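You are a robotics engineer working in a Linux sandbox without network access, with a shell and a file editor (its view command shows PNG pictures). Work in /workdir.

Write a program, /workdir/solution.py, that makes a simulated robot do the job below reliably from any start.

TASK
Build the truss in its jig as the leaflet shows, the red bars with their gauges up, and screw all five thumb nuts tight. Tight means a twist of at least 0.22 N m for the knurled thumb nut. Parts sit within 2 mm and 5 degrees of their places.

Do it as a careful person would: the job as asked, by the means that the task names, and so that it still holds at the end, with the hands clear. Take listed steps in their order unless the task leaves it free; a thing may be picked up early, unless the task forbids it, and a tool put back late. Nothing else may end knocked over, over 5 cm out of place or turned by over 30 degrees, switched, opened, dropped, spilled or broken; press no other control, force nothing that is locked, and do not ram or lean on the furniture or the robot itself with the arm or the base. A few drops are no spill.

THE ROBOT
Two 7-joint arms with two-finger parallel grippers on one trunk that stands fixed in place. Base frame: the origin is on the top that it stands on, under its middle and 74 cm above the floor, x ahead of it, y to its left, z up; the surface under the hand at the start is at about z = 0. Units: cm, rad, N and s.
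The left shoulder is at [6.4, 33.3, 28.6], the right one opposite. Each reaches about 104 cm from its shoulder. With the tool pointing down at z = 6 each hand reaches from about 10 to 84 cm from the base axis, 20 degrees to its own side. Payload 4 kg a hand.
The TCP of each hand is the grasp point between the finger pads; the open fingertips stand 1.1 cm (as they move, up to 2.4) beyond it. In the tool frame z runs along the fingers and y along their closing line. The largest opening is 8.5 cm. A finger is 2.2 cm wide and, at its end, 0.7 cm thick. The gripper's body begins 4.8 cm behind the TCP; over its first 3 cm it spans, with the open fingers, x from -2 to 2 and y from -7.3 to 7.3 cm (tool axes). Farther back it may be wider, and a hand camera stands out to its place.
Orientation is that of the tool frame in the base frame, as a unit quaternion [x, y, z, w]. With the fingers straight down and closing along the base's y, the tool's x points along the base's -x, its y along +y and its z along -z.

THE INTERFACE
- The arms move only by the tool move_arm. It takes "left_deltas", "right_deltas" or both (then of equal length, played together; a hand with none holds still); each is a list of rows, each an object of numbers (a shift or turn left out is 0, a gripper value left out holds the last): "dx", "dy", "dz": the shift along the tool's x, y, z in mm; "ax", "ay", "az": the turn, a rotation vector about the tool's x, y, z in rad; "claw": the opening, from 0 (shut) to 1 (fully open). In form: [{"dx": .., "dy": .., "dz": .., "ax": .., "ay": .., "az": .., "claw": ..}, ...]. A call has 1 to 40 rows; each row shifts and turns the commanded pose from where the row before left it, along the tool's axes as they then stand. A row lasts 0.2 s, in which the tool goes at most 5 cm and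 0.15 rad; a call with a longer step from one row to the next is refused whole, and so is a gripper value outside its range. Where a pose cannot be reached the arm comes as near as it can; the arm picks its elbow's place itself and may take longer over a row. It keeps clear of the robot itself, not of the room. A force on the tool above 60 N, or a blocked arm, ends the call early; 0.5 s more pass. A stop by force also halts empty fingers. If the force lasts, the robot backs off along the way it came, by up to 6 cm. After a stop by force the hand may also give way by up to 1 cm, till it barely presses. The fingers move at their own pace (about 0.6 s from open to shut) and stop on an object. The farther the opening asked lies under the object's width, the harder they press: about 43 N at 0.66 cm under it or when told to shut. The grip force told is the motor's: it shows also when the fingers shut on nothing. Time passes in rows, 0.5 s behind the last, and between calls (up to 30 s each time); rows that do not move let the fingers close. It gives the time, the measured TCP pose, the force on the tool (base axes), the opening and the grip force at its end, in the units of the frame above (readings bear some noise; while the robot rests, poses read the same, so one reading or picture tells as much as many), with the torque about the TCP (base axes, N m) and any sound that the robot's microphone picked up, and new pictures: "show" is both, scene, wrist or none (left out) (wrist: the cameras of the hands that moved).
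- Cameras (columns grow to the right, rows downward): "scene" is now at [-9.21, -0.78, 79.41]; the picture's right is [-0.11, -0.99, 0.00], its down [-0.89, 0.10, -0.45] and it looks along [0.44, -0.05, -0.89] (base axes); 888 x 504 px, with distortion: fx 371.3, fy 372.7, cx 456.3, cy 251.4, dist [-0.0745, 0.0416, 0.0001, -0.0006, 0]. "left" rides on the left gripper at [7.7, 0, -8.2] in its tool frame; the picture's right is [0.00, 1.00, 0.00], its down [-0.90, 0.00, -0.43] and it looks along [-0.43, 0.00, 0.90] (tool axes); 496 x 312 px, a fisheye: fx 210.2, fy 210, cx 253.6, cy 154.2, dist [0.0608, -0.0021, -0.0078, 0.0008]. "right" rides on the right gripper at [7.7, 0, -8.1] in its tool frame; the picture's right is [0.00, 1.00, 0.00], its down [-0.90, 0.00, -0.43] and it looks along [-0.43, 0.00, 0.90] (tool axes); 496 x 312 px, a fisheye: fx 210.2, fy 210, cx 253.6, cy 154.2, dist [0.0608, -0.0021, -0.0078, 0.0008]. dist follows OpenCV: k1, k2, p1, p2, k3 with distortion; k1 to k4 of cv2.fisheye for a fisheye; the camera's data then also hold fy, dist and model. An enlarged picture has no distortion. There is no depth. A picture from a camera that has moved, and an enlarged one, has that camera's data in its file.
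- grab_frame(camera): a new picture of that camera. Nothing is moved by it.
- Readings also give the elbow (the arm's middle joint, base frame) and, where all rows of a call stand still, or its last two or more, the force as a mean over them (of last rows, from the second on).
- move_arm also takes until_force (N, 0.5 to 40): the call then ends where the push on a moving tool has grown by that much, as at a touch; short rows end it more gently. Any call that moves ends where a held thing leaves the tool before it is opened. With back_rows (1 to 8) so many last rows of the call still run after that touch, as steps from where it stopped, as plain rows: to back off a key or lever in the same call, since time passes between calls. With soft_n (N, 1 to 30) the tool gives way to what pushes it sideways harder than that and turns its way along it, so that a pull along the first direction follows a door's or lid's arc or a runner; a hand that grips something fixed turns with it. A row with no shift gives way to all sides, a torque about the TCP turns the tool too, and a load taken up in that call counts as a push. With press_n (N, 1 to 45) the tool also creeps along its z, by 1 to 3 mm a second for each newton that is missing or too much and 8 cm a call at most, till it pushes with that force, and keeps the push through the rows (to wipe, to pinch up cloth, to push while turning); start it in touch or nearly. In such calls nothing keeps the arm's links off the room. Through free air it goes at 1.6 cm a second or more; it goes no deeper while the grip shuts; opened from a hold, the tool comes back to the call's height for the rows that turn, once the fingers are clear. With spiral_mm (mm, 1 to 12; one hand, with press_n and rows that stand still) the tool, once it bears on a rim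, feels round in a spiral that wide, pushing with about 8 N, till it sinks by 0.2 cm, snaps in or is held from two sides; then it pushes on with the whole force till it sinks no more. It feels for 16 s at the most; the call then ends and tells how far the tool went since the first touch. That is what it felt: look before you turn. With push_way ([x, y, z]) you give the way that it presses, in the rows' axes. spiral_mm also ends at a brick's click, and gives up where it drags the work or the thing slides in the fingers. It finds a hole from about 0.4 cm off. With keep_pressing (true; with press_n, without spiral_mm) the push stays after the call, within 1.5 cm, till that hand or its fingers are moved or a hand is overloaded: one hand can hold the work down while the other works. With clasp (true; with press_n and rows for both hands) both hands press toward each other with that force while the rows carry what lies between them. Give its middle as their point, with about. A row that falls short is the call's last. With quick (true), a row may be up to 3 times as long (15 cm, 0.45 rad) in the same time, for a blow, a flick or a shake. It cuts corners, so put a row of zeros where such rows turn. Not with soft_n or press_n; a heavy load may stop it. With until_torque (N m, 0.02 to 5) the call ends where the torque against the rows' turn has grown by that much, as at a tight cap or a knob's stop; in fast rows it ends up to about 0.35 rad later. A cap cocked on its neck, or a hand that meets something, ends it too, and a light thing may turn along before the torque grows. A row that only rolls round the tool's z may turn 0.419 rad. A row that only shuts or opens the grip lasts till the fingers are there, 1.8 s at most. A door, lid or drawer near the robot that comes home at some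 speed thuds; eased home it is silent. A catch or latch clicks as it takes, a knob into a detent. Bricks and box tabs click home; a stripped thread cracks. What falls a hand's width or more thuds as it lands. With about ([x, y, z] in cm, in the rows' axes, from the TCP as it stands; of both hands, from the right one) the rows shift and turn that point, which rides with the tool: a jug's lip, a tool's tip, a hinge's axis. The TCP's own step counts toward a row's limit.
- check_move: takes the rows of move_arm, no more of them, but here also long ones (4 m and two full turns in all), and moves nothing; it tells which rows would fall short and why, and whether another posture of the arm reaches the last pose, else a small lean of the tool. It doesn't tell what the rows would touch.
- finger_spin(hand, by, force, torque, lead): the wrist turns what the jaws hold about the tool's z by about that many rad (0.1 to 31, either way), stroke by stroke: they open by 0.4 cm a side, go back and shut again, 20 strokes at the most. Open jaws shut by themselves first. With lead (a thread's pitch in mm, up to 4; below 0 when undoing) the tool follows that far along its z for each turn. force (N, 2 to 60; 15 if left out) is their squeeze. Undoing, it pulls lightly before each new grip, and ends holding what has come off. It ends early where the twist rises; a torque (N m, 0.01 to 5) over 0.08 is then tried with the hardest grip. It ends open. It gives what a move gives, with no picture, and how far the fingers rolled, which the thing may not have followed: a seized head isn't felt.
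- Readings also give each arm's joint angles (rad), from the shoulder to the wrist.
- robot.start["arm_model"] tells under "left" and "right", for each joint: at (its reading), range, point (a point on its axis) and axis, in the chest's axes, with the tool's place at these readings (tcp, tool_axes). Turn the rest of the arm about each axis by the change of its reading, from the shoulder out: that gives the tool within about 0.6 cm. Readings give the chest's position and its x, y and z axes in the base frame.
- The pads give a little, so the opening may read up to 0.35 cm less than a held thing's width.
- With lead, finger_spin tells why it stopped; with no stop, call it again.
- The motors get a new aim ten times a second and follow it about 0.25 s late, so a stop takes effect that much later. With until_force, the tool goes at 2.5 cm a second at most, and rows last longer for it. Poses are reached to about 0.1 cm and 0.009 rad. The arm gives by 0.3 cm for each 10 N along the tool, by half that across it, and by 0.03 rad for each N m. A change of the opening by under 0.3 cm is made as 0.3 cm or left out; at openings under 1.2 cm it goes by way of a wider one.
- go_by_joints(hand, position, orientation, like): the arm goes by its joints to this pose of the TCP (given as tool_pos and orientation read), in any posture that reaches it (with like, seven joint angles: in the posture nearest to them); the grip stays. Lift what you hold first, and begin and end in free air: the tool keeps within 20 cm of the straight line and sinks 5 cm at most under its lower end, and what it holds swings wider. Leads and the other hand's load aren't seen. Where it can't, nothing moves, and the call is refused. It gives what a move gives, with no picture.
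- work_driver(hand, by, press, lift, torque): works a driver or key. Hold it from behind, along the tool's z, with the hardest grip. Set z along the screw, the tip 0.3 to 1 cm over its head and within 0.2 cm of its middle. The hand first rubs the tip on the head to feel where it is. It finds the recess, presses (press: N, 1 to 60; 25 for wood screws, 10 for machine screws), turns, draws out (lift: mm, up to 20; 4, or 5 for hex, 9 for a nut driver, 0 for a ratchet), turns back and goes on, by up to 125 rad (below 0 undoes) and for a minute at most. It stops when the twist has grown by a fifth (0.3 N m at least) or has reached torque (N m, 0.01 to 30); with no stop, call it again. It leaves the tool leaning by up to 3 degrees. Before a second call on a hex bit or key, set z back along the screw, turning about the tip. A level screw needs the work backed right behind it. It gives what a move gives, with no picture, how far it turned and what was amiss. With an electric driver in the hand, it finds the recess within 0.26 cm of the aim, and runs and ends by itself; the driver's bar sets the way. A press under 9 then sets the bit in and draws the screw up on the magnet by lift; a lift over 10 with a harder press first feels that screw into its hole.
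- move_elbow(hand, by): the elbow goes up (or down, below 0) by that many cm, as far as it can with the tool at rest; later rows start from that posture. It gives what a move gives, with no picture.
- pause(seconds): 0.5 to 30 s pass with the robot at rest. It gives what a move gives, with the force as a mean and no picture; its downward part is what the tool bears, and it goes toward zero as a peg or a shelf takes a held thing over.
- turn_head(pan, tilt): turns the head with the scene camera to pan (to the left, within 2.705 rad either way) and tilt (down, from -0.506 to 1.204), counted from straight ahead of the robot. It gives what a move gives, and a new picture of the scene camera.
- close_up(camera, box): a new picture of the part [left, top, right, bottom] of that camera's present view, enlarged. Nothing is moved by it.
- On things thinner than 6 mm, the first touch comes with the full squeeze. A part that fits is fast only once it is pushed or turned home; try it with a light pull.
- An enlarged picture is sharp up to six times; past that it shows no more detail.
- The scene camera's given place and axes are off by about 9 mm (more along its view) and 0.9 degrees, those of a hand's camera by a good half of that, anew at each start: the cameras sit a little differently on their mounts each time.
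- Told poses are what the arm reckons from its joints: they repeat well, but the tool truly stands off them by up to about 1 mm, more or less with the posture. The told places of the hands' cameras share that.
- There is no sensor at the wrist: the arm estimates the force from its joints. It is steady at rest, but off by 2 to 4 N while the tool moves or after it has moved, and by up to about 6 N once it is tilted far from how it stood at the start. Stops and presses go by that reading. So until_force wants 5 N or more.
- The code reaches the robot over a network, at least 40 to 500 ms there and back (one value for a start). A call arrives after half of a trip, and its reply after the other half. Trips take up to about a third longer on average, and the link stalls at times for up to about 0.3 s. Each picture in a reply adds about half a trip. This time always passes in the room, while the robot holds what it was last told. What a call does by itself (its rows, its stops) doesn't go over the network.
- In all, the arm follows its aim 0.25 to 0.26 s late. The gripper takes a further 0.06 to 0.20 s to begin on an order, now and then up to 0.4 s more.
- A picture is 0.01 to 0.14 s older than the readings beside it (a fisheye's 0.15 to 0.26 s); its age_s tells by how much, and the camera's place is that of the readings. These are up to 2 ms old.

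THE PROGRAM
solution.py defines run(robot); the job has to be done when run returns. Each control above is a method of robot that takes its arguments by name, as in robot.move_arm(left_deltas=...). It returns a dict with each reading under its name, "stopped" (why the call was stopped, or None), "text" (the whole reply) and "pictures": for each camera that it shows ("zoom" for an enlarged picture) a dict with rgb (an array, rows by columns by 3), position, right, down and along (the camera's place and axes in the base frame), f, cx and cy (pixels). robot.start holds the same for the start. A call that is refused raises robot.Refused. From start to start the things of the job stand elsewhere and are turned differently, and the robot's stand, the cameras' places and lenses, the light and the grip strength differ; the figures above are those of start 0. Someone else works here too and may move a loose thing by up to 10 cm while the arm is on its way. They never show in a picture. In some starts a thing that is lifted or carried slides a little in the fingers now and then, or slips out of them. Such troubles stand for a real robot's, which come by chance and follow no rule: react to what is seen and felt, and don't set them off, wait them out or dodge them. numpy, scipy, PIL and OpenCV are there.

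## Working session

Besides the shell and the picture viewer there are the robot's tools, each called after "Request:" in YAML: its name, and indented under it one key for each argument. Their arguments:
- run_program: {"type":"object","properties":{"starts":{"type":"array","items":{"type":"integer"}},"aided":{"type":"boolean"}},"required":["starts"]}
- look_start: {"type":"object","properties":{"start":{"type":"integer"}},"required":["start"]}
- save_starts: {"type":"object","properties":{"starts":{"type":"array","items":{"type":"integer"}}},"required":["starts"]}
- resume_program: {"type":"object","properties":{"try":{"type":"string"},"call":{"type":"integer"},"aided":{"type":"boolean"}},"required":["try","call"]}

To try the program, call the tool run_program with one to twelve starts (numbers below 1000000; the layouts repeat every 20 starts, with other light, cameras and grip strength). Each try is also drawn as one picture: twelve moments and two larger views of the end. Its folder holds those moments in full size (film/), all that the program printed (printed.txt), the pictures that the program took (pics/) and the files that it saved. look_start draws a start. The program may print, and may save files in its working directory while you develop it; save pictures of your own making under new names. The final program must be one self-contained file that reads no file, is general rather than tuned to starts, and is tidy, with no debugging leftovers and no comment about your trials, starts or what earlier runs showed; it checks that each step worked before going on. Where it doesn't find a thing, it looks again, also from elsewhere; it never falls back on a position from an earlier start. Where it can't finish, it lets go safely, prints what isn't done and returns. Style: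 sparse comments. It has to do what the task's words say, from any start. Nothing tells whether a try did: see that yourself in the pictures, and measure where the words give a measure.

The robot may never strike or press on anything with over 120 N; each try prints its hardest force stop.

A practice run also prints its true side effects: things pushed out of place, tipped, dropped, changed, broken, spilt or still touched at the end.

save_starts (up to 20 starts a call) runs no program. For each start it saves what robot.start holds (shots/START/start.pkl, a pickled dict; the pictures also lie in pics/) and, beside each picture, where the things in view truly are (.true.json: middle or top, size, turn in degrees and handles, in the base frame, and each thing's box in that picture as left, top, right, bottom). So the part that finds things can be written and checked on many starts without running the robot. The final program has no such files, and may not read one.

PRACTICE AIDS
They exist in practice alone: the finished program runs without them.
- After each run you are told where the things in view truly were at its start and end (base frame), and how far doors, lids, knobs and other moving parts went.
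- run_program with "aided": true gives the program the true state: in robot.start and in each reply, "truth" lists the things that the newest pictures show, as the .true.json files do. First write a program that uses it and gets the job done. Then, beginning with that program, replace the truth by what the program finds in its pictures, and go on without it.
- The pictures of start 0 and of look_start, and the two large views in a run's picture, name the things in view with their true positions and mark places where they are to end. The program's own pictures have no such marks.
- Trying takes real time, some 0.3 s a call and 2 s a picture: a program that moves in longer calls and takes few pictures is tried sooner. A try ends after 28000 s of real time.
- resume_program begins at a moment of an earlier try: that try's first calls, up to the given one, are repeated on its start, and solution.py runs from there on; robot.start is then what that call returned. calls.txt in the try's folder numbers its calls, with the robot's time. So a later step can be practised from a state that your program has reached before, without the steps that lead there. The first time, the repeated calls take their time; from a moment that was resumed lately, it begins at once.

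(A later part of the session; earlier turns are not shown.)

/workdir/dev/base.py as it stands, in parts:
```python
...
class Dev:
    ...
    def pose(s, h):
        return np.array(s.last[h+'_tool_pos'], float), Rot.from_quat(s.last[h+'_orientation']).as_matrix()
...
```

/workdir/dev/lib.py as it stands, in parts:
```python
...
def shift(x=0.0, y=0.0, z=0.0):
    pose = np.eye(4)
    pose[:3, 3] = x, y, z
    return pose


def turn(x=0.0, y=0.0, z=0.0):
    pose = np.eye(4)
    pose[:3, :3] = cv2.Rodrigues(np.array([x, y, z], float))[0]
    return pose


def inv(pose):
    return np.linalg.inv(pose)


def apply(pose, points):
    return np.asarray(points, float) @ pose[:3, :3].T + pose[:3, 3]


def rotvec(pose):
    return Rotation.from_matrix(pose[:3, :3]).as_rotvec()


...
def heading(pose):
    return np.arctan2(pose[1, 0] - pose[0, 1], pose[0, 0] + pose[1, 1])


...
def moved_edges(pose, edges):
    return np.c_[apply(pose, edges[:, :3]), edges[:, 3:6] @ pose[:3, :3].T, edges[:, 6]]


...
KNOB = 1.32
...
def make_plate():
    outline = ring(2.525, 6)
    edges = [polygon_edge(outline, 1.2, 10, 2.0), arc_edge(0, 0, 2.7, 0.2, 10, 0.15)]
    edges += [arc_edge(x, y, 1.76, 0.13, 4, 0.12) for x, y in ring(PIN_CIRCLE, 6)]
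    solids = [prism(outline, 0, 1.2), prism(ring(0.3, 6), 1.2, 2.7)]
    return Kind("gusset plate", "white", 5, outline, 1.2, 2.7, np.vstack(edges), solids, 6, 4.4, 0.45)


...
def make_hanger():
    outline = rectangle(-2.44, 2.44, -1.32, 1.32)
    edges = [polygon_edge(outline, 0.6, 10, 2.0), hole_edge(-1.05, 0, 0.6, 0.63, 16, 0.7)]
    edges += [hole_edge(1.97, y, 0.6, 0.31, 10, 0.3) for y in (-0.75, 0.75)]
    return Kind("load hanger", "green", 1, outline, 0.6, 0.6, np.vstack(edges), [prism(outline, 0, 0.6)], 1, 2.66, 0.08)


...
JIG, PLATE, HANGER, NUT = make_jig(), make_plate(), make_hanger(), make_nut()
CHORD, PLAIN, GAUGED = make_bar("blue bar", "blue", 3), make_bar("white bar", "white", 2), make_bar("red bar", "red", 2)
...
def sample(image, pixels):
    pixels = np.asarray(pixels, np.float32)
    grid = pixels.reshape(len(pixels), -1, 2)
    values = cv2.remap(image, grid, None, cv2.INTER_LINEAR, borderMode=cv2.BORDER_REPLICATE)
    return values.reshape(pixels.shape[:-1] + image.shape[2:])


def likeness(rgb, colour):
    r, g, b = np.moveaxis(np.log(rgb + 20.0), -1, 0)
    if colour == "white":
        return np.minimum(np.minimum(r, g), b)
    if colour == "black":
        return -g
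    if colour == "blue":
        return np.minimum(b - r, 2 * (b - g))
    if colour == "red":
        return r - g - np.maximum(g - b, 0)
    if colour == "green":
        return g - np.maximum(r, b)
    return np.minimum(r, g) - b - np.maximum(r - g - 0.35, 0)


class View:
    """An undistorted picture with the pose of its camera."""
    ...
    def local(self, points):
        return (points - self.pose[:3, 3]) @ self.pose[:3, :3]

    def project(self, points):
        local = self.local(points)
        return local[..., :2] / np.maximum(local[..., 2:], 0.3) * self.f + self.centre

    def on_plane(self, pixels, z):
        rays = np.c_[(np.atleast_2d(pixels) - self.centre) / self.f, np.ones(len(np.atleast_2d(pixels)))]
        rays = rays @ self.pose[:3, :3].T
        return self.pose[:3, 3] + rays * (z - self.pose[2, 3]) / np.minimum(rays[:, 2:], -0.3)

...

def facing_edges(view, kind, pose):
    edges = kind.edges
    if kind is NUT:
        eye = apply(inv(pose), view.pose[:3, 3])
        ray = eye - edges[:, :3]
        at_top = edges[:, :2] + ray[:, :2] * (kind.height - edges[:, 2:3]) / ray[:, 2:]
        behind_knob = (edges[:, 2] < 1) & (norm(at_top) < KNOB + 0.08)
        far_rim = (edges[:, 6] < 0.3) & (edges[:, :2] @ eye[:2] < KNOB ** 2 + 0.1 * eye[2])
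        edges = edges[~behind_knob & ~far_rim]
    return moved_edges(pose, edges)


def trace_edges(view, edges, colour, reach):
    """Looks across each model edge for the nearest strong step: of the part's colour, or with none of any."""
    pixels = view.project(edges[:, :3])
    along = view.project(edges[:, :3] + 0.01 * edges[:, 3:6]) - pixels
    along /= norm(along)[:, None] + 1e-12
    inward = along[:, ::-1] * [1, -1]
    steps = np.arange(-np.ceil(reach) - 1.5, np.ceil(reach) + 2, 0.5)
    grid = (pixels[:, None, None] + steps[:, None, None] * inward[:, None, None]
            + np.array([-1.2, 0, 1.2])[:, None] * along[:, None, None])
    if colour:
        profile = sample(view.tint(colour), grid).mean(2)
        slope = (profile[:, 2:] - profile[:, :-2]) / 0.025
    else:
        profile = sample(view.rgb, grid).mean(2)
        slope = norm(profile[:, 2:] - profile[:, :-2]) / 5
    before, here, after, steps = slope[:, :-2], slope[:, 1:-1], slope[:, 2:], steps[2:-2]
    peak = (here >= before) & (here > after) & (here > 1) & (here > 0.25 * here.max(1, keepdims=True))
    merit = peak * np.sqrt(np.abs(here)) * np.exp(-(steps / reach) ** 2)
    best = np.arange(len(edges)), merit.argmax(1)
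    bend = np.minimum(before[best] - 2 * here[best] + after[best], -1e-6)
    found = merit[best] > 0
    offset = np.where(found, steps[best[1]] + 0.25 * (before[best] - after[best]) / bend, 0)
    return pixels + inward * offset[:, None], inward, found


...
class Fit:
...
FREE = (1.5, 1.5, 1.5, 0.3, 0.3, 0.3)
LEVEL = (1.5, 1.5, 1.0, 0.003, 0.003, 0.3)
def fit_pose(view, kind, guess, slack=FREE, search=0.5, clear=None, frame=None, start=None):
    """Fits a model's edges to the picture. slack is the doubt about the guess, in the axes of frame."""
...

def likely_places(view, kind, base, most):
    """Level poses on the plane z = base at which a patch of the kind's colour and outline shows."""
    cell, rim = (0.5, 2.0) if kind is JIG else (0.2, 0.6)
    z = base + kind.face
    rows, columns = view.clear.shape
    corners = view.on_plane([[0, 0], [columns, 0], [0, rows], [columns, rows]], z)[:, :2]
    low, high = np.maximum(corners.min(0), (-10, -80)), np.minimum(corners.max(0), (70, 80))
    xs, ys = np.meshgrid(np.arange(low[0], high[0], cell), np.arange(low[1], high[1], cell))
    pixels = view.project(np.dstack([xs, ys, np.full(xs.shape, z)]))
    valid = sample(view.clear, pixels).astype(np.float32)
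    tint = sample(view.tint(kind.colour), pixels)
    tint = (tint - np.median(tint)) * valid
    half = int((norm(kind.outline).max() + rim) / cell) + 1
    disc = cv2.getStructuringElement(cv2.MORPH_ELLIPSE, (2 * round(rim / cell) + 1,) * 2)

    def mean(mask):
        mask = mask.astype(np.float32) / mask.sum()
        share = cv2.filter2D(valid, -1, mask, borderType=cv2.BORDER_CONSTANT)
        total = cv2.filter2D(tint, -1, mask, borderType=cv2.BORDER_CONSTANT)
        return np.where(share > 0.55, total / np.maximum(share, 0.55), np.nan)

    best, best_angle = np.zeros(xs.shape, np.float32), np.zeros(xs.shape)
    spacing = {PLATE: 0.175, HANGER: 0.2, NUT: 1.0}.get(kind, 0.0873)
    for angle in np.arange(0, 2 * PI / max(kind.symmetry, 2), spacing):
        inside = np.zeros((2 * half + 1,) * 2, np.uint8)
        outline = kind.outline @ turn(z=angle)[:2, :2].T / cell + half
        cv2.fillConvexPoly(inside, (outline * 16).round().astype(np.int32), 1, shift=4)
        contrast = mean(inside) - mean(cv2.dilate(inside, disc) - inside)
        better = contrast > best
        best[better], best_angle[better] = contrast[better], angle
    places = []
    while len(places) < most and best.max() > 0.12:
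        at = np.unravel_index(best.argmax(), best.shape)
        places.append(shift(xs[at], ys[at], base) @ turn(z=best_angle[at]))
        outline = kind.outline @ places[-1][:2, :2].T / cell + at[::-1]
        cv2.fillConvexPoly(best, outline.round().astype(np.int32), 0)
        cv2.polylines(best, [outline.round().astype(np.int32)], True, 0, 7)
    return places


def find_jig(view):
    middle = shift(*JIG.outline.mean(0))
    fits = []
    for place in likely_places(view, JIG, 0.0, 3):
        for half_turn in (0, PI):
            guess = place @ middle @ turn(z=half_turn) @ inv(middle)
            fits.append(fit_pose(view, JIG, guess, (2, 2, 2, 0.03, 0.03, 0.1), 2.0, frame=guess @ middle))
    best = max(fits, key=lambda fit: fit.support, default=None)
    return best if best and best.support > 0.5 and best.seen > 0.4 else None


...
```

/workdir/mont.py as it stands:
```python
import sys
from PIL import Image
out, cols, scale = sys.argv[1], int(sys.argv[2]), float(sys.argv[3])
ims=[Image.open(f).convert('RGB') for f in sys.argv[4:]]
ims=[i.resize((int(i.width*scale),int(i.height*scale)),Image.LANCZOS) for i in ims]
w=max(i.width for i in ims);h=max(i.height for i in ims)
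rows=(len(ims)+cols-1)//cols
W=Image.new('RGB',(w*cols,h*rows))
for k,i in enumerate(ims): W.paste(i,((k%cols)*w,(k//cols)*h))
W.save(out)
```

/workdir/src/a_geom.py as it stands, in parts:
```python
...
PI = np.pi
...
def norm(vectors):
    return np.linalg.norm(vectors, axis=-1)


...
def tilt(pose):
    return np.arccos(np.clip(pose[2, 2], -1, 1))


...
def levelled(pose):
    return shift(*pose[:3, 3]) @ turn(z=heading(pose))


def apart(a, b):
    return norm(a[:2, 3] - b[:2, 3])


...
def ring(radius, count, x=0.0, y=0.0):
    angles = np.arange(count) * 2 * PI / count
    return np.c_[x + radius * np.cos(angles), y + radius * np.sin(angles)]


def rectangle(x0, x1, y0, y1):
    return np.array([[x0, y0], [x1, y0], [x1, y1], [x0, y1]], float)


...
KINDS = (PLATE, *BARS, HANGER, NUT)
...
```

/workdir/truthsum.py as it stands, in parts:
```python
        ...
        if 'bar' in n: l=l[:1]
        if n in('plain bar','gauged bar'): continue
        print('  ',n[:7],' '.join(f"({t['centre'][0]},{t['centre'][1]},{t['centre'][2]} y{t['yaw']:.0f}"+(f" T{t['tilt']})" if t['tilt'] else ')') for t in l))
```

```bash
cd /workdir && cat >> src/b_vision.py <<'EOF'


def calibrate(views, fits):
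    """Finds how a hand camera really sits, and the jig, from views of the jig at several rolls."""
    def unpack(p):
        return shift(*p[:3]) @ turn(*p[3:6]), shift(p[6], p[7]) @ turn(z=p[8])

    def errors(p):
        correction, jig = unpack(p)
        parts = [p[:3] / 1.0, p[3:6] / 0.02]
        for view, (model, targets, normals) in zip(views, (fit.matches for fit in fits)):
            view.pose = view.told @ correction
            parts.append(((view.project(apply(jig, model)) - targets) * normals).sum(1))
        return np.concatenate(parts)

    start = np.r_[np.zeros(6), fits[0].pose[:2, 3], heading(fits[0].pose)]
    rough = least_squares(errors, start, x_scale="jac")
    fine = least_squares(errors, rough.x, x_scale="jac", loss="soft_l1", f_scale=0.5)
    return (*unpack(fine.x), np.median(np.abs(errors(fine.x))))
EOF
cat > dev/mk.sh <<'EOF'
#!/bin/bash
cd /workdir
cat src/[a-z]_*.py > dev/lib.py
EOF
chmod +x dev/mk.sh; dev/mk.sh
cat > dev/data.py <<'EOF'
import sys, pickle, json, time
sys.path.insert(0,'/workdir/dev')
from lib import *
np.set_printoptions(precision=3, suppress=True, linewidth=160)
def load(s, run='006'):
    out=[]
    for cam, what, d in pickle.load(open(f'/workdir/runs/{run}_start{s}/views.pkl','rb')):
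        v=View.__new__(View); v.__dict__.update(d); v.rgb=v.rgb.astype(np.float32); v.tints={}
        out.append((cam,what,v))
    return out
def truth(s):
    T={}
    for c in ('scene','left','right'):
        for t in json.load(open(f'/workdir/shots/{s%20}/pics/000_{c}.true.json'))['things']:
            T[(t['name'],tuple(t['centre']))]=t
    return list(T.values())
NAME={'gusset plate':PLATE,'chord bar':CHORD,'plain bar':PLAIN,'gauged bar':GAUGED,'load hanger':HANGER,'knurled thumb nut':NUT,'truss jig':JIG}
def draw(view, items, scale=1):
    im=np.ascontiguousarray(view.rgb.clip(0,255).astype(np.uint8))
    if scale!=1: im=cv2.resize(im,None,fx=scale,fy=scale,interpolation=cv2.INTER_CUBIC)
    for kind,pose,col,*txt in items:
        px=(view.project(facing_edges(view,kind,pose)[:,:3])+0.5)*scale-0.5
        for p in px:
            if abs(p).max()<5000: cv2.circle(im,(int(round(p[0])),int(round(p[1]))),1 if scale>1 else 0,col,-1)
        if txt:
            c=px.mean(0)
            cv2.putText(im,txt[0],(int(c[0])-10,int(c[1])),0,0.4,(0,0,0),3); cv2.putText(im,txt[0],(int(c[0])-10,int(c[1])),0,0.4,col,1)
    return im
def sheet(ims, cols, path, scale=1.0):
    ims=[cv2.resize(i,None,fx=scale,fy=scale,interpolation=cv2.INTER_AREA) if scale!=1 else i for i in ims]
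    h=max(i.shape[0] for i in ims); w=max(i.shape[1] for i in ims)
    rows=(len(ims)+cols-1)//cols
    W=np.zeros((h*rows,w*cols,3),np.uint8)
    for k,i in enumerate(ims): W[(k//cols)*h:(k//cols)*h+i.shape[0],(k%cols)*w:(k%cols)*w+i.shape[1]]=i
    cv2.imwrite(path,W[...,::-1])
S6=[0,1,3,4,5,10,13,17]
EOF
cat > dev/t_cal.py <<'EOF'
from data import *
C={}
for s in S6:
    D=load(s); tj=[t for t in truth(s) if t['name']=='truss jig'][0]
    for cam in ('left','right'):
        vs=[v for c,w,v in D if c==cam and w=='jig']
        t=time.time(); fits=[find_jig(v) for v in vs]
        cor,jig,e=calibrate(vs,fits)
        f2=[fit_pose(v,JIG,jig,LEVEL,0.2) for v in vs]
        cor2,jig2,e2=calibrate(vs,f2)
        C[s,cam]=cor2
        print(s,cam[0],len(vs),cor2[:3,3],rotvec(cor2),'d',(cor2-cor)[:3,3],'jig',apply(jig2,[0,4.4,0])[:2]-tj['centre'][:2],round(np.degrees(heading(jig2)),2),'e %.2f %.2f t %.1f'%(e,e2,time.time()-t))
pickle.dump(C,open('/workdir/dev/cal6.pkl','wb'))
EOF
cd dev && OMP_NUM_THREADS=1 python3 t_cal.py
```

```text
0 l 3 [0.672 0.14  1.078] [-0.006 -0.004 -0.005] d [-0.002  0.001 -0.   ] jig [-0.02  -0.032] 171.36 e 0.21 0.21 t 1.6
0 r 3 [ 0.319  0.048 -0.223] [-0.004 -0.006 -0.002] d [-0.002  0.001 -0.001] jig [-0.059  0.145] 171.69 e 0.11 0.11 t 1.5
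1 l 3 [ 0.057 -0.418  1.251] [-0.001  0.003  0.002] d [-0.001  0.002  0.   ] jig [-0.012  0.04 ] 19.05 e 0.13 0.13 t 1.5
1 r 3 [ 0.367  0.273 -0.873] [ 0.006  0.001 -0.001] d [0.006 0.025 0.008] jig [-0.023 -0.056] 19.19 e 0.26 0.26 t 1.6
3 l 3 [-0.098 -0.053  0.017] [-0.006 -0.012 -0.004] d [ 0.001 -0.003 -0.002] jig [-0.037 -0.031] -90.07 e 0.11 0.10 t 1.6
3 r 3 [ 0.314 -0.111 -0.166] [-0.003  0.002 -0.001] d [-0.005 -0.004 -0.001] jig [ 0.056 -0.065] -89.58 e 0.21 0.22 t 1.6
4 l 3 [-0.012  0.144 -0.575] [0.002 0.002 0.003] d [-0.     0.002  0.001] jig [ 0.044 -0.013] -90.03 e 0.12 0.12 t 1.6
4 r 3 [-0.407  0.415  0.779] [0.008 0.006 0.001] d [ 0.002 -0.007 -0.002] jig [-0.018  0.012] -90.19 e 0.18 0.18 t 1.7
5 l 3 [-0.104  0.761  1.118] [-0.004  0.004  0.005] d [ 0.001 -0.003 -0.002] jig [ 0.033 -0.024] -90.76 e 0.12 0.12 t 1.4
5 r 3 [ 0.259  0.187 -0.426] [-0.002 -0.004 -0.002] d [0. 0. 0.] jig [0.082 0.047] -90.08 e 0.10 0.10 t 1.6
10 l 3 [ 0.003  0.074 -1.072] [-0.003  0.007  0.003] d [ 0.003 -0.    -0.002] jig [ 0.037 -0.079] 8.23 e 0.19 0.18 t 1.4
10 r 3 [ 0.135 -0.049 -1.398] [0.005 0.002 0.001] d [-0.002 -0.001 -0.001] jig [0.04  0.042] 8.09 e 0.10 0.10 t 1.4
13 l 3 [0.267 0.162 0.698] [ 0.007 -0.003 -0.003] d [-0.    -0.001  0.   ] jig [-0.082  0.016] -160.64 e 0.17 0.17 t 1.4
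13 r 3 [-0.007 -0.091 -0.572] [-0.002 -0.007 -0.005] d [-0.005 -0.    -0.001] jig [-0.05  -0.038] -161.61 e 0.15 0.15 t 1.4
17 l 3 [-0.061 -0.326  0.521] [ 0.008 -0.005 -0.002] d [ 0. -0. -0.] jig [0.109 0.017] 3.61 e 0.20 0.19 t 1.7
17 r 3 [-0.185 -0.512 -1.717] [-0.005  0.007  0.005] d [-0.  0. -0.] jig [ 0.008 -0.032] 4.48 e 0.17 0.17 t 1.8
```

```bash
cd /workdir && cat > dev/t_parts.py <<'EOF'
from data import *
C=pickle.load(open('cal6.pkl','rb'))
BASE={PLATE:0.8,CHORD:1.8,PLAIN:1.8,GAUGED:1.8,HANGER:1.6,NUT:0.8}
ims=[]
for s in [int(a) for a in sys.argv[1:]]:
    T=truth(s)
    for cam,w,v in load(s):
        if w!='parts': continue
        v.pose=v.told@C[s,cam]
        items=[]; t0=time.time()
        for kind in KINDS:
            for g in likely_places(v,kind,BASE[kind],kind.count+3):
                gs=[g,g@turn(z=PI)] if kind is HANGER else [g]
                f=max((fit_pose(v,kind,g,FREE,0.6) for g in gs),key=lambda f:f.support)
                c=apply(f.pose,[0,0,kind.height/2])
                tt=[t for t in T if NAME[t['name']] is kind and norm(np.array(t['centre'][:2])-c[:2])<1.5]
                if f.support>0.45 or tt:
                    items.append((kind,f.pose,(255,0,255) if f.support>0.7 else (255,128,0),'%s%.2f'%(kind.name[0],f.support)))
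                    print(s,cam[0],kind.name[:8],c.round(1),'sup %.2f seen %.2f tilt %.0f'%(f.support,f.seen,np.degrees(tilt(f.pose))),(c-tt[0]['centre']).round(2) if tt else '--',tt[0]['tilt'] if tt else '')
        print('t %.1f'%(time.time()-t0))
        ims.append(draw(v,items))
sheet(ims,2,'../v/parts.png')
EOF
cd dev && OMP_NUM_THREADS=1 python3 t_parts.py 0
```

```text
0 l gusset p [43.6 32.7  2.3] sup 1.00 seen 1.00 tilt 1 [ 0.05 -0.    0.07] 0
0 l gusset p [35.1 24.3  2.2] sup 1.00 seen 1.00 tilt 1 [ 0.1  -0.01  0.03] 0
0 l gusset p [35.  34.9  2.4] sup 1.00 seen 1.00 tilt 1 [ 0.1  -0.01  0.17] 0
0 l blue bar [20.9 60.9  1.9] sup 0.46 seen 1.00 tilt 3 -- 
0 l white ba [ 7.4 66.2  1.9] sup 0.69 seen 0.62 tilt 3 -- 
0 l white ba [ 9.4 75.3  2.1] sup 0.79 seen 0.54 tilt 9 -- 
0 l white ba [36.4 59.6  2.4] sup 0.50 seen 1.00 tilt 20 -- 
0 l white ba [29.8 59.7  2.3] sup 0.46 seen 1.00 tilt 11 -- 
0 l red bar [ 7.  66.5  2.2] sup 0.83 seen 0.56 tilt 4 -- 
0 l red bar [52.3 18.6  1.9] sup 0.76 seen 0.56 tilt 14 -- 
0 l load han [28.1 24.2  2.3] sup 0.74 seen 0.62 tilt 13 [ 1.35 -0.05  0.44] 0
t 9.8
0 l gusset p [34.9 34.9  2.2] sup 1.00 seen 1.00 tilt 1 [ 0.04  0.04 -0.  ] 0
0 l gusset p [47.8 -8.2  2.5] sup 0.83 seen 0.48 tilt 30 -- 
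0 l gusset p [35.5 23.5  1.3] sup 0.72 seen 1.00 tilt 5 [ 0.54 -0.82 -0.9 ] 0
0 l gusset p [43.3 63.   2.2] sup 0.54 seen 0.62 tilt 16 -- 
0 l blue bar [ 8.4 65.4  2.1] sup 0.54 seen 0.46 tilt 6 -- 
0 l blue bar [45.  72.6  2.2] sup 0.47 seen 0.73 tilt 3 -- 
0 l white ba [ 7.5 65.2  2.2] sup 0.57 seen 0.46 tilt 17 -- 
0 l white ba [25.8 73.4  2. ] sup 0.70 seen 0.58 tilt 22 -- 
0 l white ba [16.2 60.3  2.1] sup 0.48 seen 1.00 tilt 16 -- 
0 l red bar [27.9 23.   2.9] sup 0.62 seen 1.00 tilt 25 -- 
0 l red bar [27.9 26.7  2.1] sup 0.46 seen 1.00 tilt 1 -- 
0 l red bar [45.9 67.3  2.1] sup 0.62 seen 0.56 tilt 3 -- 
0 l red bar [27.9 37.1  2. ] sup 0.60 seen 1.00 tilt 9 -- 
0 l load han [26.5 24.7  2.2] sup 0.66 seen 1.00 tilt 16 [-0.16  0.42  0.3 ] 0
0 l thumb nu [42.4 63.   2.1] sup 0.46 seen 0.78 tilt 26 -- 
t 8.2
0 r gusset p [ 24.9 -60.6   2.2] sup 0.52 seen 0.70 tilt 10 -- 
0 r gusset p [ 34.7 -65.3   2.1] sup 0.58 seen 0.60 tilt 7 -- 
0 r gusset p [ 32.2 -59.9   2.5] sup 0.47 seen 1.00 tilt 11 -- 
0 r gusset p [ 35.8 -60.1   2.4] sup 0.47 seen 1.00 tilt 9 -- 
0 r gusset p [ 54.  -15.9   2.8] sup 0.54 seen 0.68 tilt 12 -- 
0 r gusset p [ 39.  -59.5   2.1] sup 0.52 seen 0.90 tilt 9 -- 
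0 r blue bar [ 42.5 -24.2   2.2] sup 0.92 seen 1.00 tilt 7 [-0.03  0.13  0.06] 0
0 r blue bar [ 42.6 -41.1   2.1] sup 0.90 seen 1.00 tilt 1 [0.13 0.2  0.03] 0
0 r blue bar [ 42.6 -34.5   1.7] sup 0.98 seen 1.00 tilt 7 [ 0.1   0.04 -0.36] 0
0 r blue bar [ 24.2 -56.6   2.2] sup 0.82 seen 0.54 tilt 20 -- 
0 r blue bar [ 43.9 -56.    2. ] sup 0.97 seen 0.58 tilt 20 -- 
0 r blue bar [ 37.8 -55.8   2.3] sup 0.83 seen 1.00 tilt 17 -- 
0 r white ba [ 27.1 -61.2   2.1] sup 0.51 seen 0.71 tilt 2 -- 
0 r white ba [52.2 -7.7  2.3] sup 0.64 seen 0.90 tilt 3 -- 
0 r white ba [ 33.5 -61.    2.4] sup 1.00 seen 1.00 tilt 33 -- 
0 r white ba [ 42.5 -30.9   2.3] sup 1.00 seen 1.00 tilt 9 [0.01 0.17 0.19] 0
0 r white ba [ 36.4 -63.4   2. ] sup 0.52 seen 0.56 tilt 6 -- 
0 r red bar [ 42.6 -37.7   2.2] sup 0.92 seen 1.00 tilt 2 [0.07 0.21 0.08] 0
0 r red bar [ 42.5 -27.5   2.2] sup 0.98 seen 1.00 tilt 1 [0.03 0.18 0.09] 0
0 r red bar [ 25.5 -50.3   2. ] sup 0.87 seen 0.58 tilt 24 -- 
0 r red bar [ 51.3 -49.5   2. ] sup 0.57 seen 0.58 tilt 24 -- 
0 r load han [ 24.1 -55.    2. ] sup 0.59 seen 0.70 tilt 8 -- 
0 r load han [ 49.4 -50.8   2.1] sup 0.56 seen 0.70 tilt 6 -- 
0 r load han [ 43.5 -39.4   1.7] sup 0.71 seen 1.00 tilt 13 -- 
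0 r load han [ 45.  -36.1   1.4] sup 0.57 seen 1.00 tilt 14 -- 
0 r thumb nu [ 25.2 -30.1   2.4] sup 1.00 seen 1.00 tilt 0 -- 
0 r thumb nu [ 31.  -27.2   2.6] sup 1.00 seen 1.00 tilt 0 [0.43 0.13 1.04] 0
0 r thumb nu [ 24.9 -38.6   1.8] sup 1.00 seen 0.85 tilt 5 -- 
0 r thumb nu [ 31.9 -34.1   2.6] sup 1.00 seen 1.00 tilt 1 [0.45 0.38 0.98] 0
0 r thumb nu [ 31.9 -42.4   2.4] sup 1.00 seen 1.00 tilt 2 -- 
0 r thumb nu [ 22.5 -53.6   1.5] sup 0.81 seen 0.34 tilt 7 -- 
0 r thumb nu [ 42.7 -26.5   1.2] sup 0.47 seen 1.00 tilt 23 -- 
t 8.2
0 r gusset p [ 11.4 -64.6   2.2] sup 0.50 seen 0.67 tilt 1 -- 
0 r gusset p [ 41.1 -31.6   1.8] sup 0.70 seen 1.00 tilt 4 -- 
0 r gusset p [ 46.8 -21.4   2.4] sup 0.82 seen 0.63 tilt 13 -- 
0 r gusset p [ 46.9 -26.4   2. ] sup 0.70 seen 0.67 tilt 10 -- 
0 r blue bar [ 42.3 -24.    2. ] sup 0.88 seen 1.00 tilt 2 [-0.18  0.27 -0.06] 0
0 r blue bar [ 41.4 -33.7   2.5] sup 0.74 seen 0.52 tilt 13 [-1.12  0.75  0.39] 0
0 r blue bar [ 49.  -23.8   2.1] sup 0.70 seen 0.52 tilt 3 -- 
0 r blue bar [ 43.2 -26.1   2.2] sup 0.76 seen 0.79 tilt 3 -- 
0 r blue bar [ 44.1 -28.3   2.1] sup 0.79 seen 0.63 tilt 4 -- 
0 r white ba [ 14.1 -60.    2.3] sup 1.00 seen 0.65 tilt 26 -- 
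0 r white ba [ 42.5 -30.8   2.2] sup 1.00 seen 0.60 tilt 7 [0.03 0.32 0.07] 0
0 r white ba [60.2 -1.   2.3] sup 0.46 seen 1.00 tilt 2 -- 
0 r white ba [ 39.2 -27.8   1.9] sup 0.96 seen 1.00 tilt 9 -- 
0 r white ba [ 12.3 -62.    1.9] sup 1.00 seen 0.62 tilt 26 -- 
0 r red bar [ 42.1 -27.2   2.3] sup 0.85 seen 0.75 tilt 5 [-0.35  0.46  0.15] 0
0 r red bar [ 35.4 -26.9   2.2] sup 0.60 seen 1.00 tilt 6 -- 
0 r red bar [ 42.1 -28.1   1.7] sup 0.65 seen 0.77 tilt 4 [-0.36 -0.42 -0.4 ] 0
0 r load han [ 47.8 -25.7   1.5] sup 0.67 seen 0.61 tilt 11 -- 
0 r load han [ 40.3 -35.9   2.2] sup 0.80 seen 0.36 tilt 14 -- 
0 r load han [ 41.8 -25.9   1.4] sup 0.82 seen 1.00 tilt 10 -- 
0 r load han [ 44.  -28.9   2.1] sup 0.56 seen 0.77 tilt 11 -- 
0 r thumb nu [ 31.3 -33.8   2.2] sup 0.89 seen 1.00 tilt 2 [-0.18  0.67  0.64] 0
0 r thumb nu [ 24.6 -29.5   2.5] sup 1.00 seen 1.00 tilt 1 -- 
0 r thumb nu [ 30.2 -26.6   2.5] sup 1.00 seen 1.00 tilt 1 [-0.38  0.67  0.94] 0
0 r thumb nu [ 31.5 -42.3   2. ] sup 1.00 seen 0.46 tilt 3 -- 
0 r thumb nu [ 41.1 -37.5   1.8] sup 0.76 seen 0.46 tilt 9 -- 
0 r thumb nu [ 43.9 -26.8   1.8] sup 0.62 seen 1.00 tilt 10 -- 
0 r thumb nu [ 48.2 -27.    1.4] sup 0.76 seen 0.54 tilt 7 -- 
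0 r thumb nu [ 46.9 -22.    1.5] sup 0.66 seen 0.76 tilt 5 -- 
t 7.8
```

View /workdir/v/parts.png

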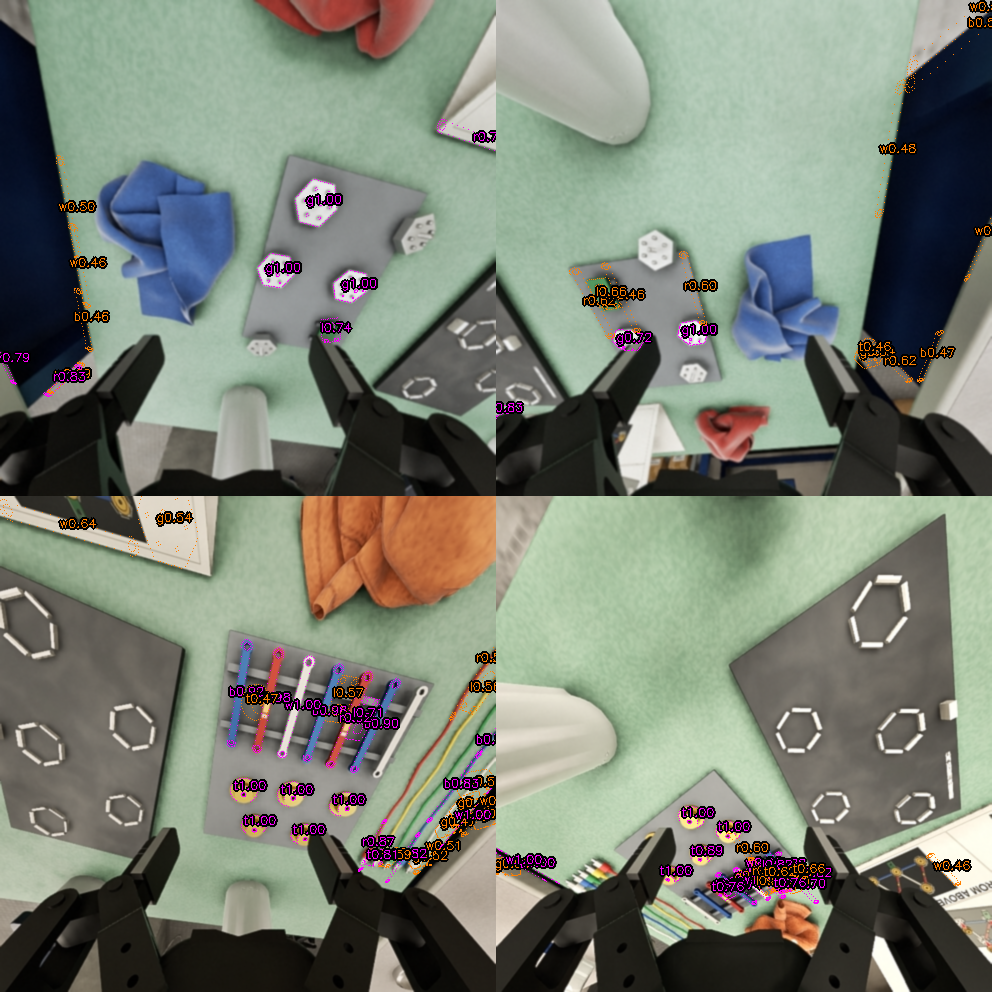

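```bash
cd /workdir && python3 mont.py v/m.png 2 0.6 runs/006_start{0,3,5,13}/pics/008_zoom.png && cat runs/006_start0/pics/008_zoom.json | tr -d ' \n' && python3 -c "
from PIL import Image; print(Image.open('runs/006_start0/pics/008_zoom.png').size)"
```

```text
{"position":[-9.1,0.01,79.46],"right":[0.0008,-1.0,0.0],"down":[-0.8907,-0.0007,-0.4547],"along":[0.4547,0.0003,-0.8907],"f":764.5,"cx":470.0,"cy":255.3,"age_s":0.133}(888, 505)
```

View /workdir/v/m.png

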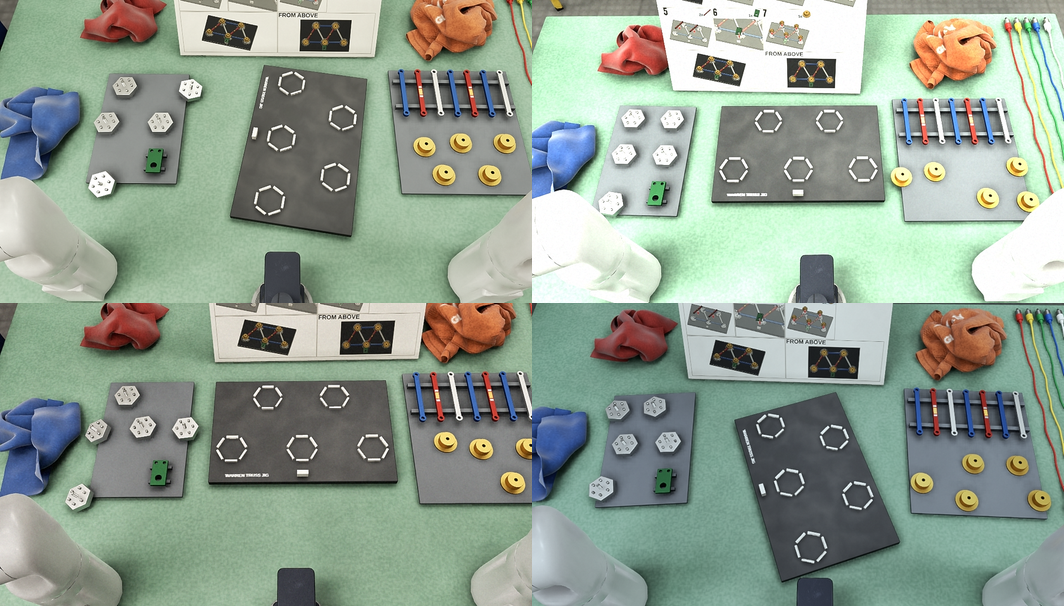

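```bash
cd /workdir/dev && cat > t_col.py <<'EOF'
from data import *
C=pickle.load(open('cal6.pkl','rb'))
for s in S6:
    D=load(s); T=truth(s); v=D[0][2]
    tj=[t for t in T if t['name']=='truss jig'][0]
    vs=[x for c,w,x in D if c=='left' and w=='jig']
    for x in vs: x.pose=x.told@C[s,'left']
    g=shift(*tj['centre'][:2])@turn(z=np.radians(tj['yaw']))@shift(y=-4.4)
    jig=levelled(fit_pose(vs[1],JIG,g,(1,1,.01,.001,.001,.1),0.4).pose)
    f=find_jig(v)
    m,tg,n=f.matches
    def err(p):
        v.pose=v.told@shift(*p[:3])@turn(*p[3:])
        return np.r_[p[:3]/1.0,p[3:]/0.015,((v.project(apply(jig,m))-tg)*n).sum(1)]
    r=least_squares(err,np.zeros(6),x_scale='jac'); err(r.x)
    C[s,'scene']=shift(*r.x[:3])@turn(*r.x[3:]); C[s,'jig']=jig
    out={}
    for t in T:
        k=NAME[t['name']]
        if k is JIG: continue
        p=shift(*t['centre'][:2],t['centre'][2]-k.height/2)@turn(z=np.radians(t['yaw']))
        ft=fit_pose(v,k,p,(1.5,1.5,.3,.3,.3,.3),0.6)
        pts={PLATE:ring(1.9,12),NUT:ring(0.85,12),HANGER:rectangle(0,1,-.8,.8)}.get(k,np.c_[[-4,-3,-2,2,3,4],np.zeros(6)])
        col=np.median(sample(v.rgb,v.project(apply(ft.pose,np.c_[pts,np.full(len(pts),1.6 if k is NUT else k.face)]))),0)
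        out.setdefault(k.name,[]).append(np.r_[col,ft.support*100,10*apart(ft.pose,p)])
    print(s,r.x.round(2),' | '.join(n[:4]+' '+' '.join('%d'%x for x in np.r_[np.median(a,0)[:3],np.min(a,0)[3],np.max(a,0)[4]]) for n,a in out.items()))
pickle.dump(C,open('cal6.pkl','wb'))
EOF
OMP_NUM_THREADS=1 python3 t_col.py
```

```text
0 [ 0.24  0.82 -0.89 -0.01 -0.01 -0.01] guss 219 218 207 100 3 | blue 67 113 182 88 1 | whit 233 233 223 100 0 | red  204 68 54 84 2 | load 62 124 71 48 4 | thum 242 221 127 62 0
1 [-0.43 -0.51 -0.85 -0.02 -0.01  0.  ] guss 201 197 189 0 1 | blue 65 111 185 90 2 | whit 234 229 224 100 2 | red  202 66 55 88 2 | load 64 126 75 46 1 | thum 242 218 131 50 2
3 [-0.52 -2.35  0.56 -0.03  0.    0.01] guss 253 253 253 100 1 | blue 97 166 253 84 1 | whit 254 254 254 90 1 | red  253 102 83 76 1 | load 89 183 107 60 1 | thum 248 245 183 62 2
4 [ 1.02 -1.98 -0.09 -0.   -0.    0.  ] guss 193 195 191 95 3 | blue 47 85 154 96 3 | whit 203 205 202 100 2 | red  172 50 41 96 2 | load 55 113 67 46 1 | thum 212 191 102 60 3
5 [-1.34 -2.51  0.59 -0.03 -0.01  0.02] guss 204 200 191 55 6 | blue 65 109 183 90 4 | whit 237 233 228 100 3 | red  207 65 53 90 4 | load 59 118 67 39 2 | thum 246 221 125 55 0
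10 [-0.03 -0.9   0.36 -0.01 -0.01 -0.02] guss 193 192 185 90 4 | blue 57 98 167 94 2 | whit 219 219 212 100 2 | red  187 58 47 96 2 | load 47 99 56 21 8 | thum 226 205 114 66 3
13 [-0.01 -1.01  1.42  0.01 -0.01 -0.02] guss 175 184 189 100 3 | blue 41 80 158 88 2 | whit 190 201 206 100 3 | red  158 47 41 84 2 | load 44 99 62 41 1 | thum 204 192 107 66 2
17 [ 0.53  0.45  0.06 -0.01  0.01  0.02] guss 196 187 170 8 4 | blue 57 95 158 86 3 | whit 233 225 212 100 2 | red  196 56 42 92 3 | load 54 107 56 23 5 | thum 242 211 106 80 1
```

```bash
cd /workdir/dev && ls ../runs/003_start19/*.pkl ../runs/004_start19/*.pkl | xargs -n1 basename | tr '\n' ' ' && cat > t_look.py <<'EOF'
from data import *
C=pickle.load(open('cal6.pkl','rb'))
def crop(v,items,c,half,scale):
    im=draw(v,items,scale); p=((v.project(np.array(c,float))+.5)*scale).astype(int)
    im=np.pad(im,((400,400),(400,400),(0,0)))
    return im[p[1]+400-half:p[1]+400+half,p[0]+400-half:p[0]+400+half]
ims=[]
for s in (0,10):
    v=load(s)[0][2]; v.pose=v.told@C[s,'scene']
    for nm in ('load hanger','knurled thumb nut'):
        t=[t for t in truth(s) if t['name']==nm][0]; k=NAME[nm]
        p=shift(*t['centre'][:2],t['centre'][2]-k.height/2)@turn(z=np.radians(t['yaw']))
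        ft=fit_pose(v,k,p,(1.5,1.5,.3,.3,.3,.3),0.6)
        ims.append(crop(v,[(k,ft.pose,(255,0,255))],t['centre'],130,4))
cal={'left':shift(0.406,-0.172,1.452)@turn(-0.0042,-0.0051,0.0013),'right':shift(0.07,0.15,0.55)@turn(0,0.017,0.001)}
for fn,cam,nm in [('hang0','left','load hanger'),('hang1','left','load hanger'),('nut0','right','knurled thumb nut'),('nut1','right','knurled thumb nut')]:
    r=pickle.load(open(f'../runs/003_start19/{fn}.pkl','rb'))
    pic=r['pictures']['zoom'] if 'pictures' in r else r
    v=View(pic,cal[cam]); k=NAME[nm]
    ts=[t for t in truth(19) if t['name']==nm]; t=min(ts,key=lambda t:norm(v.project(np.array(t['centre']))-248))
    p=shift(*t['centre'][:2],t['centre'][2]-k.height/2)@turn(z=np.radians(t['yaw']))
    ft=fit_pose(v,k,p,(1.5,1.5,.3,.3,.3,.3),0.6); print(fn,ft.support,(ft.pose-p)[:3,3],tilt(ft.pose),v.f/v.local(p[:3,3])[2])
    im=crop(v,[(k,ft.pose,(255,0,255))],t['centre'],130,1)
    ims.append(im)
sheet(ims,4,'../v/m.png')
EOF
OMP_NUM_THREADS=1 python3 t_look.py
```

```text
bar0.pkl bar1.pkl bar2.pkl bar3.pkl bar4.pkl hang0.pkl hang1.pkl hang2.pkl hang3.pkl hang4.pkl hang5.pkl nest0.pkl nest1.pkl nest2.pkl nest3.pkl nest4.pkl nest5.pkl nest6.pkl nut0.pkl nut1.pkl nut2.pkl nut3.pkl nut4.pkl nut5.pkl plate0.pkl plate1.pkl plate2.pkl plate3.pkl plate4.pkl plate5.pkl b_done.pkl b_held.pkl b_over.pkl b_pre.pkl n_done.pkl n_held.pkl n_over.pkl n_over2.pkl n_pre.pkl n_spin0.pkl n_spin1.pkl n_spin2.pkl n_spin3.pkl p_done.pkl p_held.pkl p_over.pkl p_pre.pkl hang0 0.14705882352941177 [ 0.268  0.221 -0.002] 0.039689345904870006 50.060717053653704
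hang1 0.1 [ 0.264  0.097 -0.005] 0.025310484527484117 50.538465981486034
nut0 1.0 [0.1   0.022 0.036] 0.0019192342742106758 63.28586778580432
nut1 1.0 [0.013 0.063 0.001] 0.005999272386764522 70.93387307608903
```

View /workdir/v/m.png

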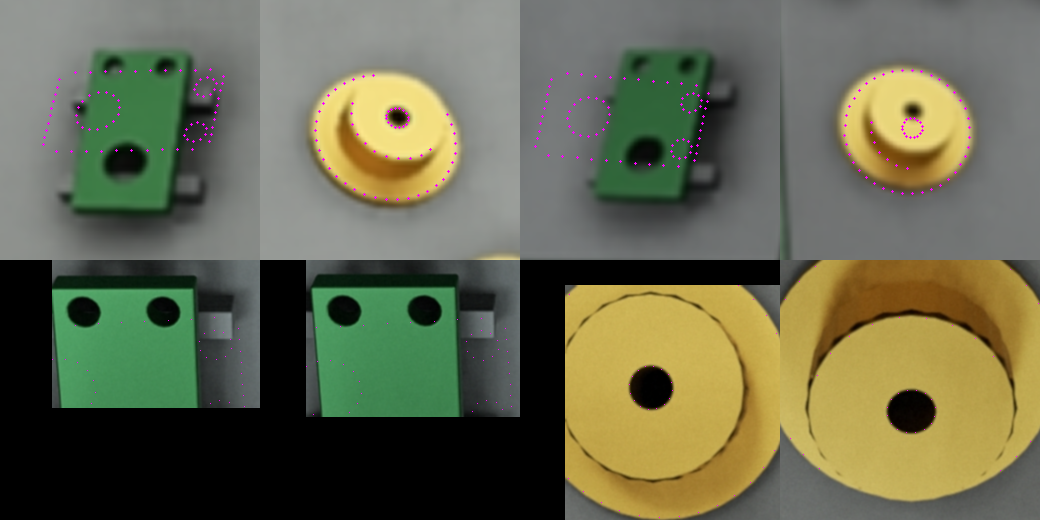

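```bash
cd /workdir && python3 - <<'EOF'
import re
p='src/b_vision.py'; s=open(p).read()
a=s.index('def facing_edges'); b=s.index('def trace_edges')
s=s[:a]+'''def facing_edges(view, kind, pose):
    edges = kind.edges
    if kind is NUT:
        eye = apply(inv(pose), view.pose[:3, 3])
        ray = eye - edges[:, :3]
        on_flange, facing = edges[:, 2] < 1, (edges[:, :2] * ray[:, :2]).sum(1)
        at_top = edges[:, :2] + ray[:, :2] * (kind.height - edges[:, 2:3]) / ray[:, 2:]
        behind_knob = on_flange & (norm(at_top) < KNOB + 0.08)
        far_rim = (edges[:, 6] < 0.3) & (facing < 0.1 * eye[2])
        edges = edges.copy()
        edges[on_flange & (facing > 0), 2] = 0
        edges = edges[~behind_knob & ~far_rim]
    return moved_edges(pose, edges)


'''+s[b:]
a=s.index('def likely_places'); b=s.index('def find_jig')
s=s[:a]+'''def likely_places(view, kind, base, most):
    """Level poses on the plane z = base at which a patch of the kind's colour and outline shows."""
    cell, rim = (0.5, 2.0) if kind is JIG else (0.2, 0.6)
    z, eye = base + kind.face, view.pose[:3, 3]
    rows, columns = view.clear.shape
    corners = view.on_plane([[0, 0], [columns, 0], [0, rows], [columns, rows]], z)[:, :2]
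    sight = (3.0 if kind is JIG else 1.2) * eye[2]
    low = np.max([corners.min(0), eye[:2] - sight, (0, -70)], 0)
    high = np.min([corners.max(0), eye[:2] + sight, (65, 70)], 0)
    if (high - low).min() < 5:
        return []
    xs, ys = np.meshgrid(np.arange(low[0], high[0], cell), np.arange(low[1], high[1], cell))
    pixels = view.project(np.dstack([xs, ys, np.full(xs.shape, z)]))
    valid = sample(view.clear, pixels).astype(np.float32)
    plan = sample(cv2.GaussianBlur(view.rgb, (0, 0), 0.3 * cell * view.f / eye[2]), pixels)
    tint = likeness(plan, kind.colour)
    tint = (tint - np.median(tint)) * valid
    across, down = (cv2.Sobel(np.log(plan + 20), -1, *order, scale=1 / 8) for order in ((1, 0), (0, 1)))
    weight = valid / ((across ** 2 + down ** 2).sum(2) + 0.002)
    grain = (across ** 2 - down ** 2).sum(2) * weight, (2 * across * down).sum(2) * weight

    half = int((norm(kind.outline).max() + rim) / cell) + 1
    disc = cv2.getStructuringElement(cv2.MORPH_ELLIPSE, (2 * round(rim / cell) + 1,) * 2)
    border = kind.edges[kind.edges[:, 6] > 1]
    best, best_angle = np.zeros(xs.shape, np.float32), np.zeros(xs.shape)
    spacing = {PLATE: 0.175, HANGER: 0.2, NUT: 1.0}.get(kind, 0.0785)
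    for angle in np.arange(0, 2 * PI / max(kind.symmetry, 2), spacing):
        inside = np.zeros((2 * half + 1,) * 2, np.float32)
        outline = kind.outline @ turn(z=angle)[:2, :2].T / cell + half
        cv2.fillConvexPoly(inside, (outline * 16).round().astype(np.int32), 1, shift=4)
        around = cv2.dilate(inside, disc) - inside
        score = np.minimum(1.5 * correlate(tint, inside / inside.sum() - around / around.sum()), 0.5)
        edges = moved_edges(turn(z=angle), border)
        at, twice = (edges[:, 1::-1] / cell + half).round().astype(int), 2 * np.arctan2(edges[:, 4], edges[:, 3])
        for field, values in zip(grain, (np.cos(twice), np.sin(twice))):
            kernel = np.zeros_like(inside)
            np.add.at(kernel, tuple(at.T), -values / len(edges))
            score += correlate(field, kernel)
        better = score > best
        best[better], best_angle[better] = score[better], angle
    places = []
    while len(places) < most and best.max() > 0.55:
        at = np.unravel_index(best.argmax(), best.shape)
        places.append(shift(xs[at], ys[at], base) @ turn(z=best_angle[at]))
        SC.append(best.max())
        outline = (kind.outline @ places[-1][:2, :2].T / cell + at[::-1]).round().astype(np.int32)
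        cv2.fillConvexPoly(best, outline, 0)
        cv2.polylines(best, [outline], True, 0, 7)
    return places


SC=[]
'''+s[b:]
s=s.replace('''def likeness(''','''def correlate(image, kernel):
    return cv2.filter2D(image, -1, kernel, borderType=cv2.BORDER_CONSTANT)


def likeness(''')
open(p,'w').write(s)
EOF
dev/mk.sh; cd dev; cat > t_cand.py <<'EOF'
from data import *
import lib
C=pickle.load(open('cal6.pkl','rb'))
BASE={PLATE:0.8,CHORD:1.8,PLAIN:1.8,GAUGED:1.8,HANGER:1.6,NUT:0.8}
R={}
for s in S6:
    T=truth(s)
    for cam,w,v in load(s):
        if w=='jig':
            v.pose=v.told; f=find_jig(v); R.setdefault(('jig',cam=='scene'),([],[]))[0].append(f.support if f else 0)
        if w!='parts' and cam!='scene': continue
        v.pose=v.told@C[s,cam]; t0=time.time()
        for kind in KINDS:
            lib.SC.clear()
            for g,sc in zip(likely_places(v,kind,BASE[kind],kind.count+6),lib.SC):
                tt=[t for t in T if NAME[t['name']] is kind and norm(np.array(t['centre'][:2])-g[:2,3])<1.5]
                R.setdefault((kind.name,cam=='scene'),([],[]))[0 if tt else 1].append(sc)
        R.setdefault(('time',cam=='scene'),([],[]))[0].append(time.time()-t0)
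for k,(a,b) in sorted(R.items()): print(k,len(a),np.sort(a)[:6].round(2),np.median(a).round(2),'| false',len(b),np.sort(b)[::-1][:8].round(2))
EOF
OMP_NUM_THREADS=1 python3 t_cand.py
```

```text
('blue bar', False) 46 [0.56 0.63 0.66 0.85 0.86 0.89] 1.28 | false 239 [1.27 1.25 1.2  1.18 1.16 1.12 1.12 1.12]
('blue bar', True) 24 [1.27 1.27 1.28 1.28 1.28 1.29] 1.3 | false 48 [1.19 1.19 1.17 1.12 1.09 1.08 1.08 1.07]
('gusset plate', False) 76 [0.84 0.87 0.91 0.95 1.08 1.18] 1.46 | false 252 [0.93 0.92 0.89 0.89 0.89 0.86 0.86 0.84]
('gusset plate', True) 37 [1.22 1.34 1.36 1.36 1.39 1.4 ] 1.45 | false 51 [0.88 0.87 0.86 0.85 0.85 0.85 0.84 0.83]
('jig', False) 48 [0.   0.89 0.91 0.94 0.96 0.96] 1.0 | false 0 []
('jig', True) 8 [0.57 0.64 0.66 0.67 0.68 0.9 ] 0.67 | false 0 []
('load hanger', False) 14 [1.11 1.14 1.16 1.2  1.2  1.21] 1.26 | false 199 [1.17 1.15 1.14 1.14 1.14 1.14 1.13 1.13]
('load hanger', True) 8 [1.31 1.33 1.34 1.36 1.37 1.38] 1.36 | false 48 [1.22 1.2  1.19 1.19 1.18 1.18 1.16 1.15]
('red bar', False) 30 [0.6  0.62 0.76 0.8  0.88 0.97] 1.27 | false 219 [1.11 1.09 1.08 1.08 1.06 1.05 1.04 1.03]
('red bar', True) 16 [1.27 1.28 1.28 1.29 1.29 1.29] 1.3 | false 48 [1.16 1.14 1.12 1.12 1.12 1.12 1.09 1.09]
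('thumb nut', False) 32 [1.16 1.19 1.24 1.26 1.27 1.3 ] 1.4 | false 216 [1.44 1.44 1.44 1.43 1.41 1.4  1.38 1.38]
('thumb nut', True) 16 [1.34 1.37 1.37 1.39 1.39 1.41] 1.42 | false 72 [1.45 1.45 1.44 1.44 1.44 1.44 1.43 1.43]
('time', False) 32 [1.57 1.61 1.64 1.66 1.66 1.74] 2.15 | false 0 []
('time', True) 8 [3.35 6.08 6.36 6.42 7.03 7.72] 6.73 | false 0 []
('white bar', False) 28 [0.7  1.05 1.07 1.09 1.14 1.2 ] 1.42 | false 228 [1.16 1.16 1.14 1.14 1.12 1.12 1.1  1.1 ]
('white bar', True) 16 [1.21 1.32 1.33 1.37 1.4  1.41] 1.44 | false 48 [1.17 1.15 1.15 1.14 1.13 1.13 1.13 1.13]
```

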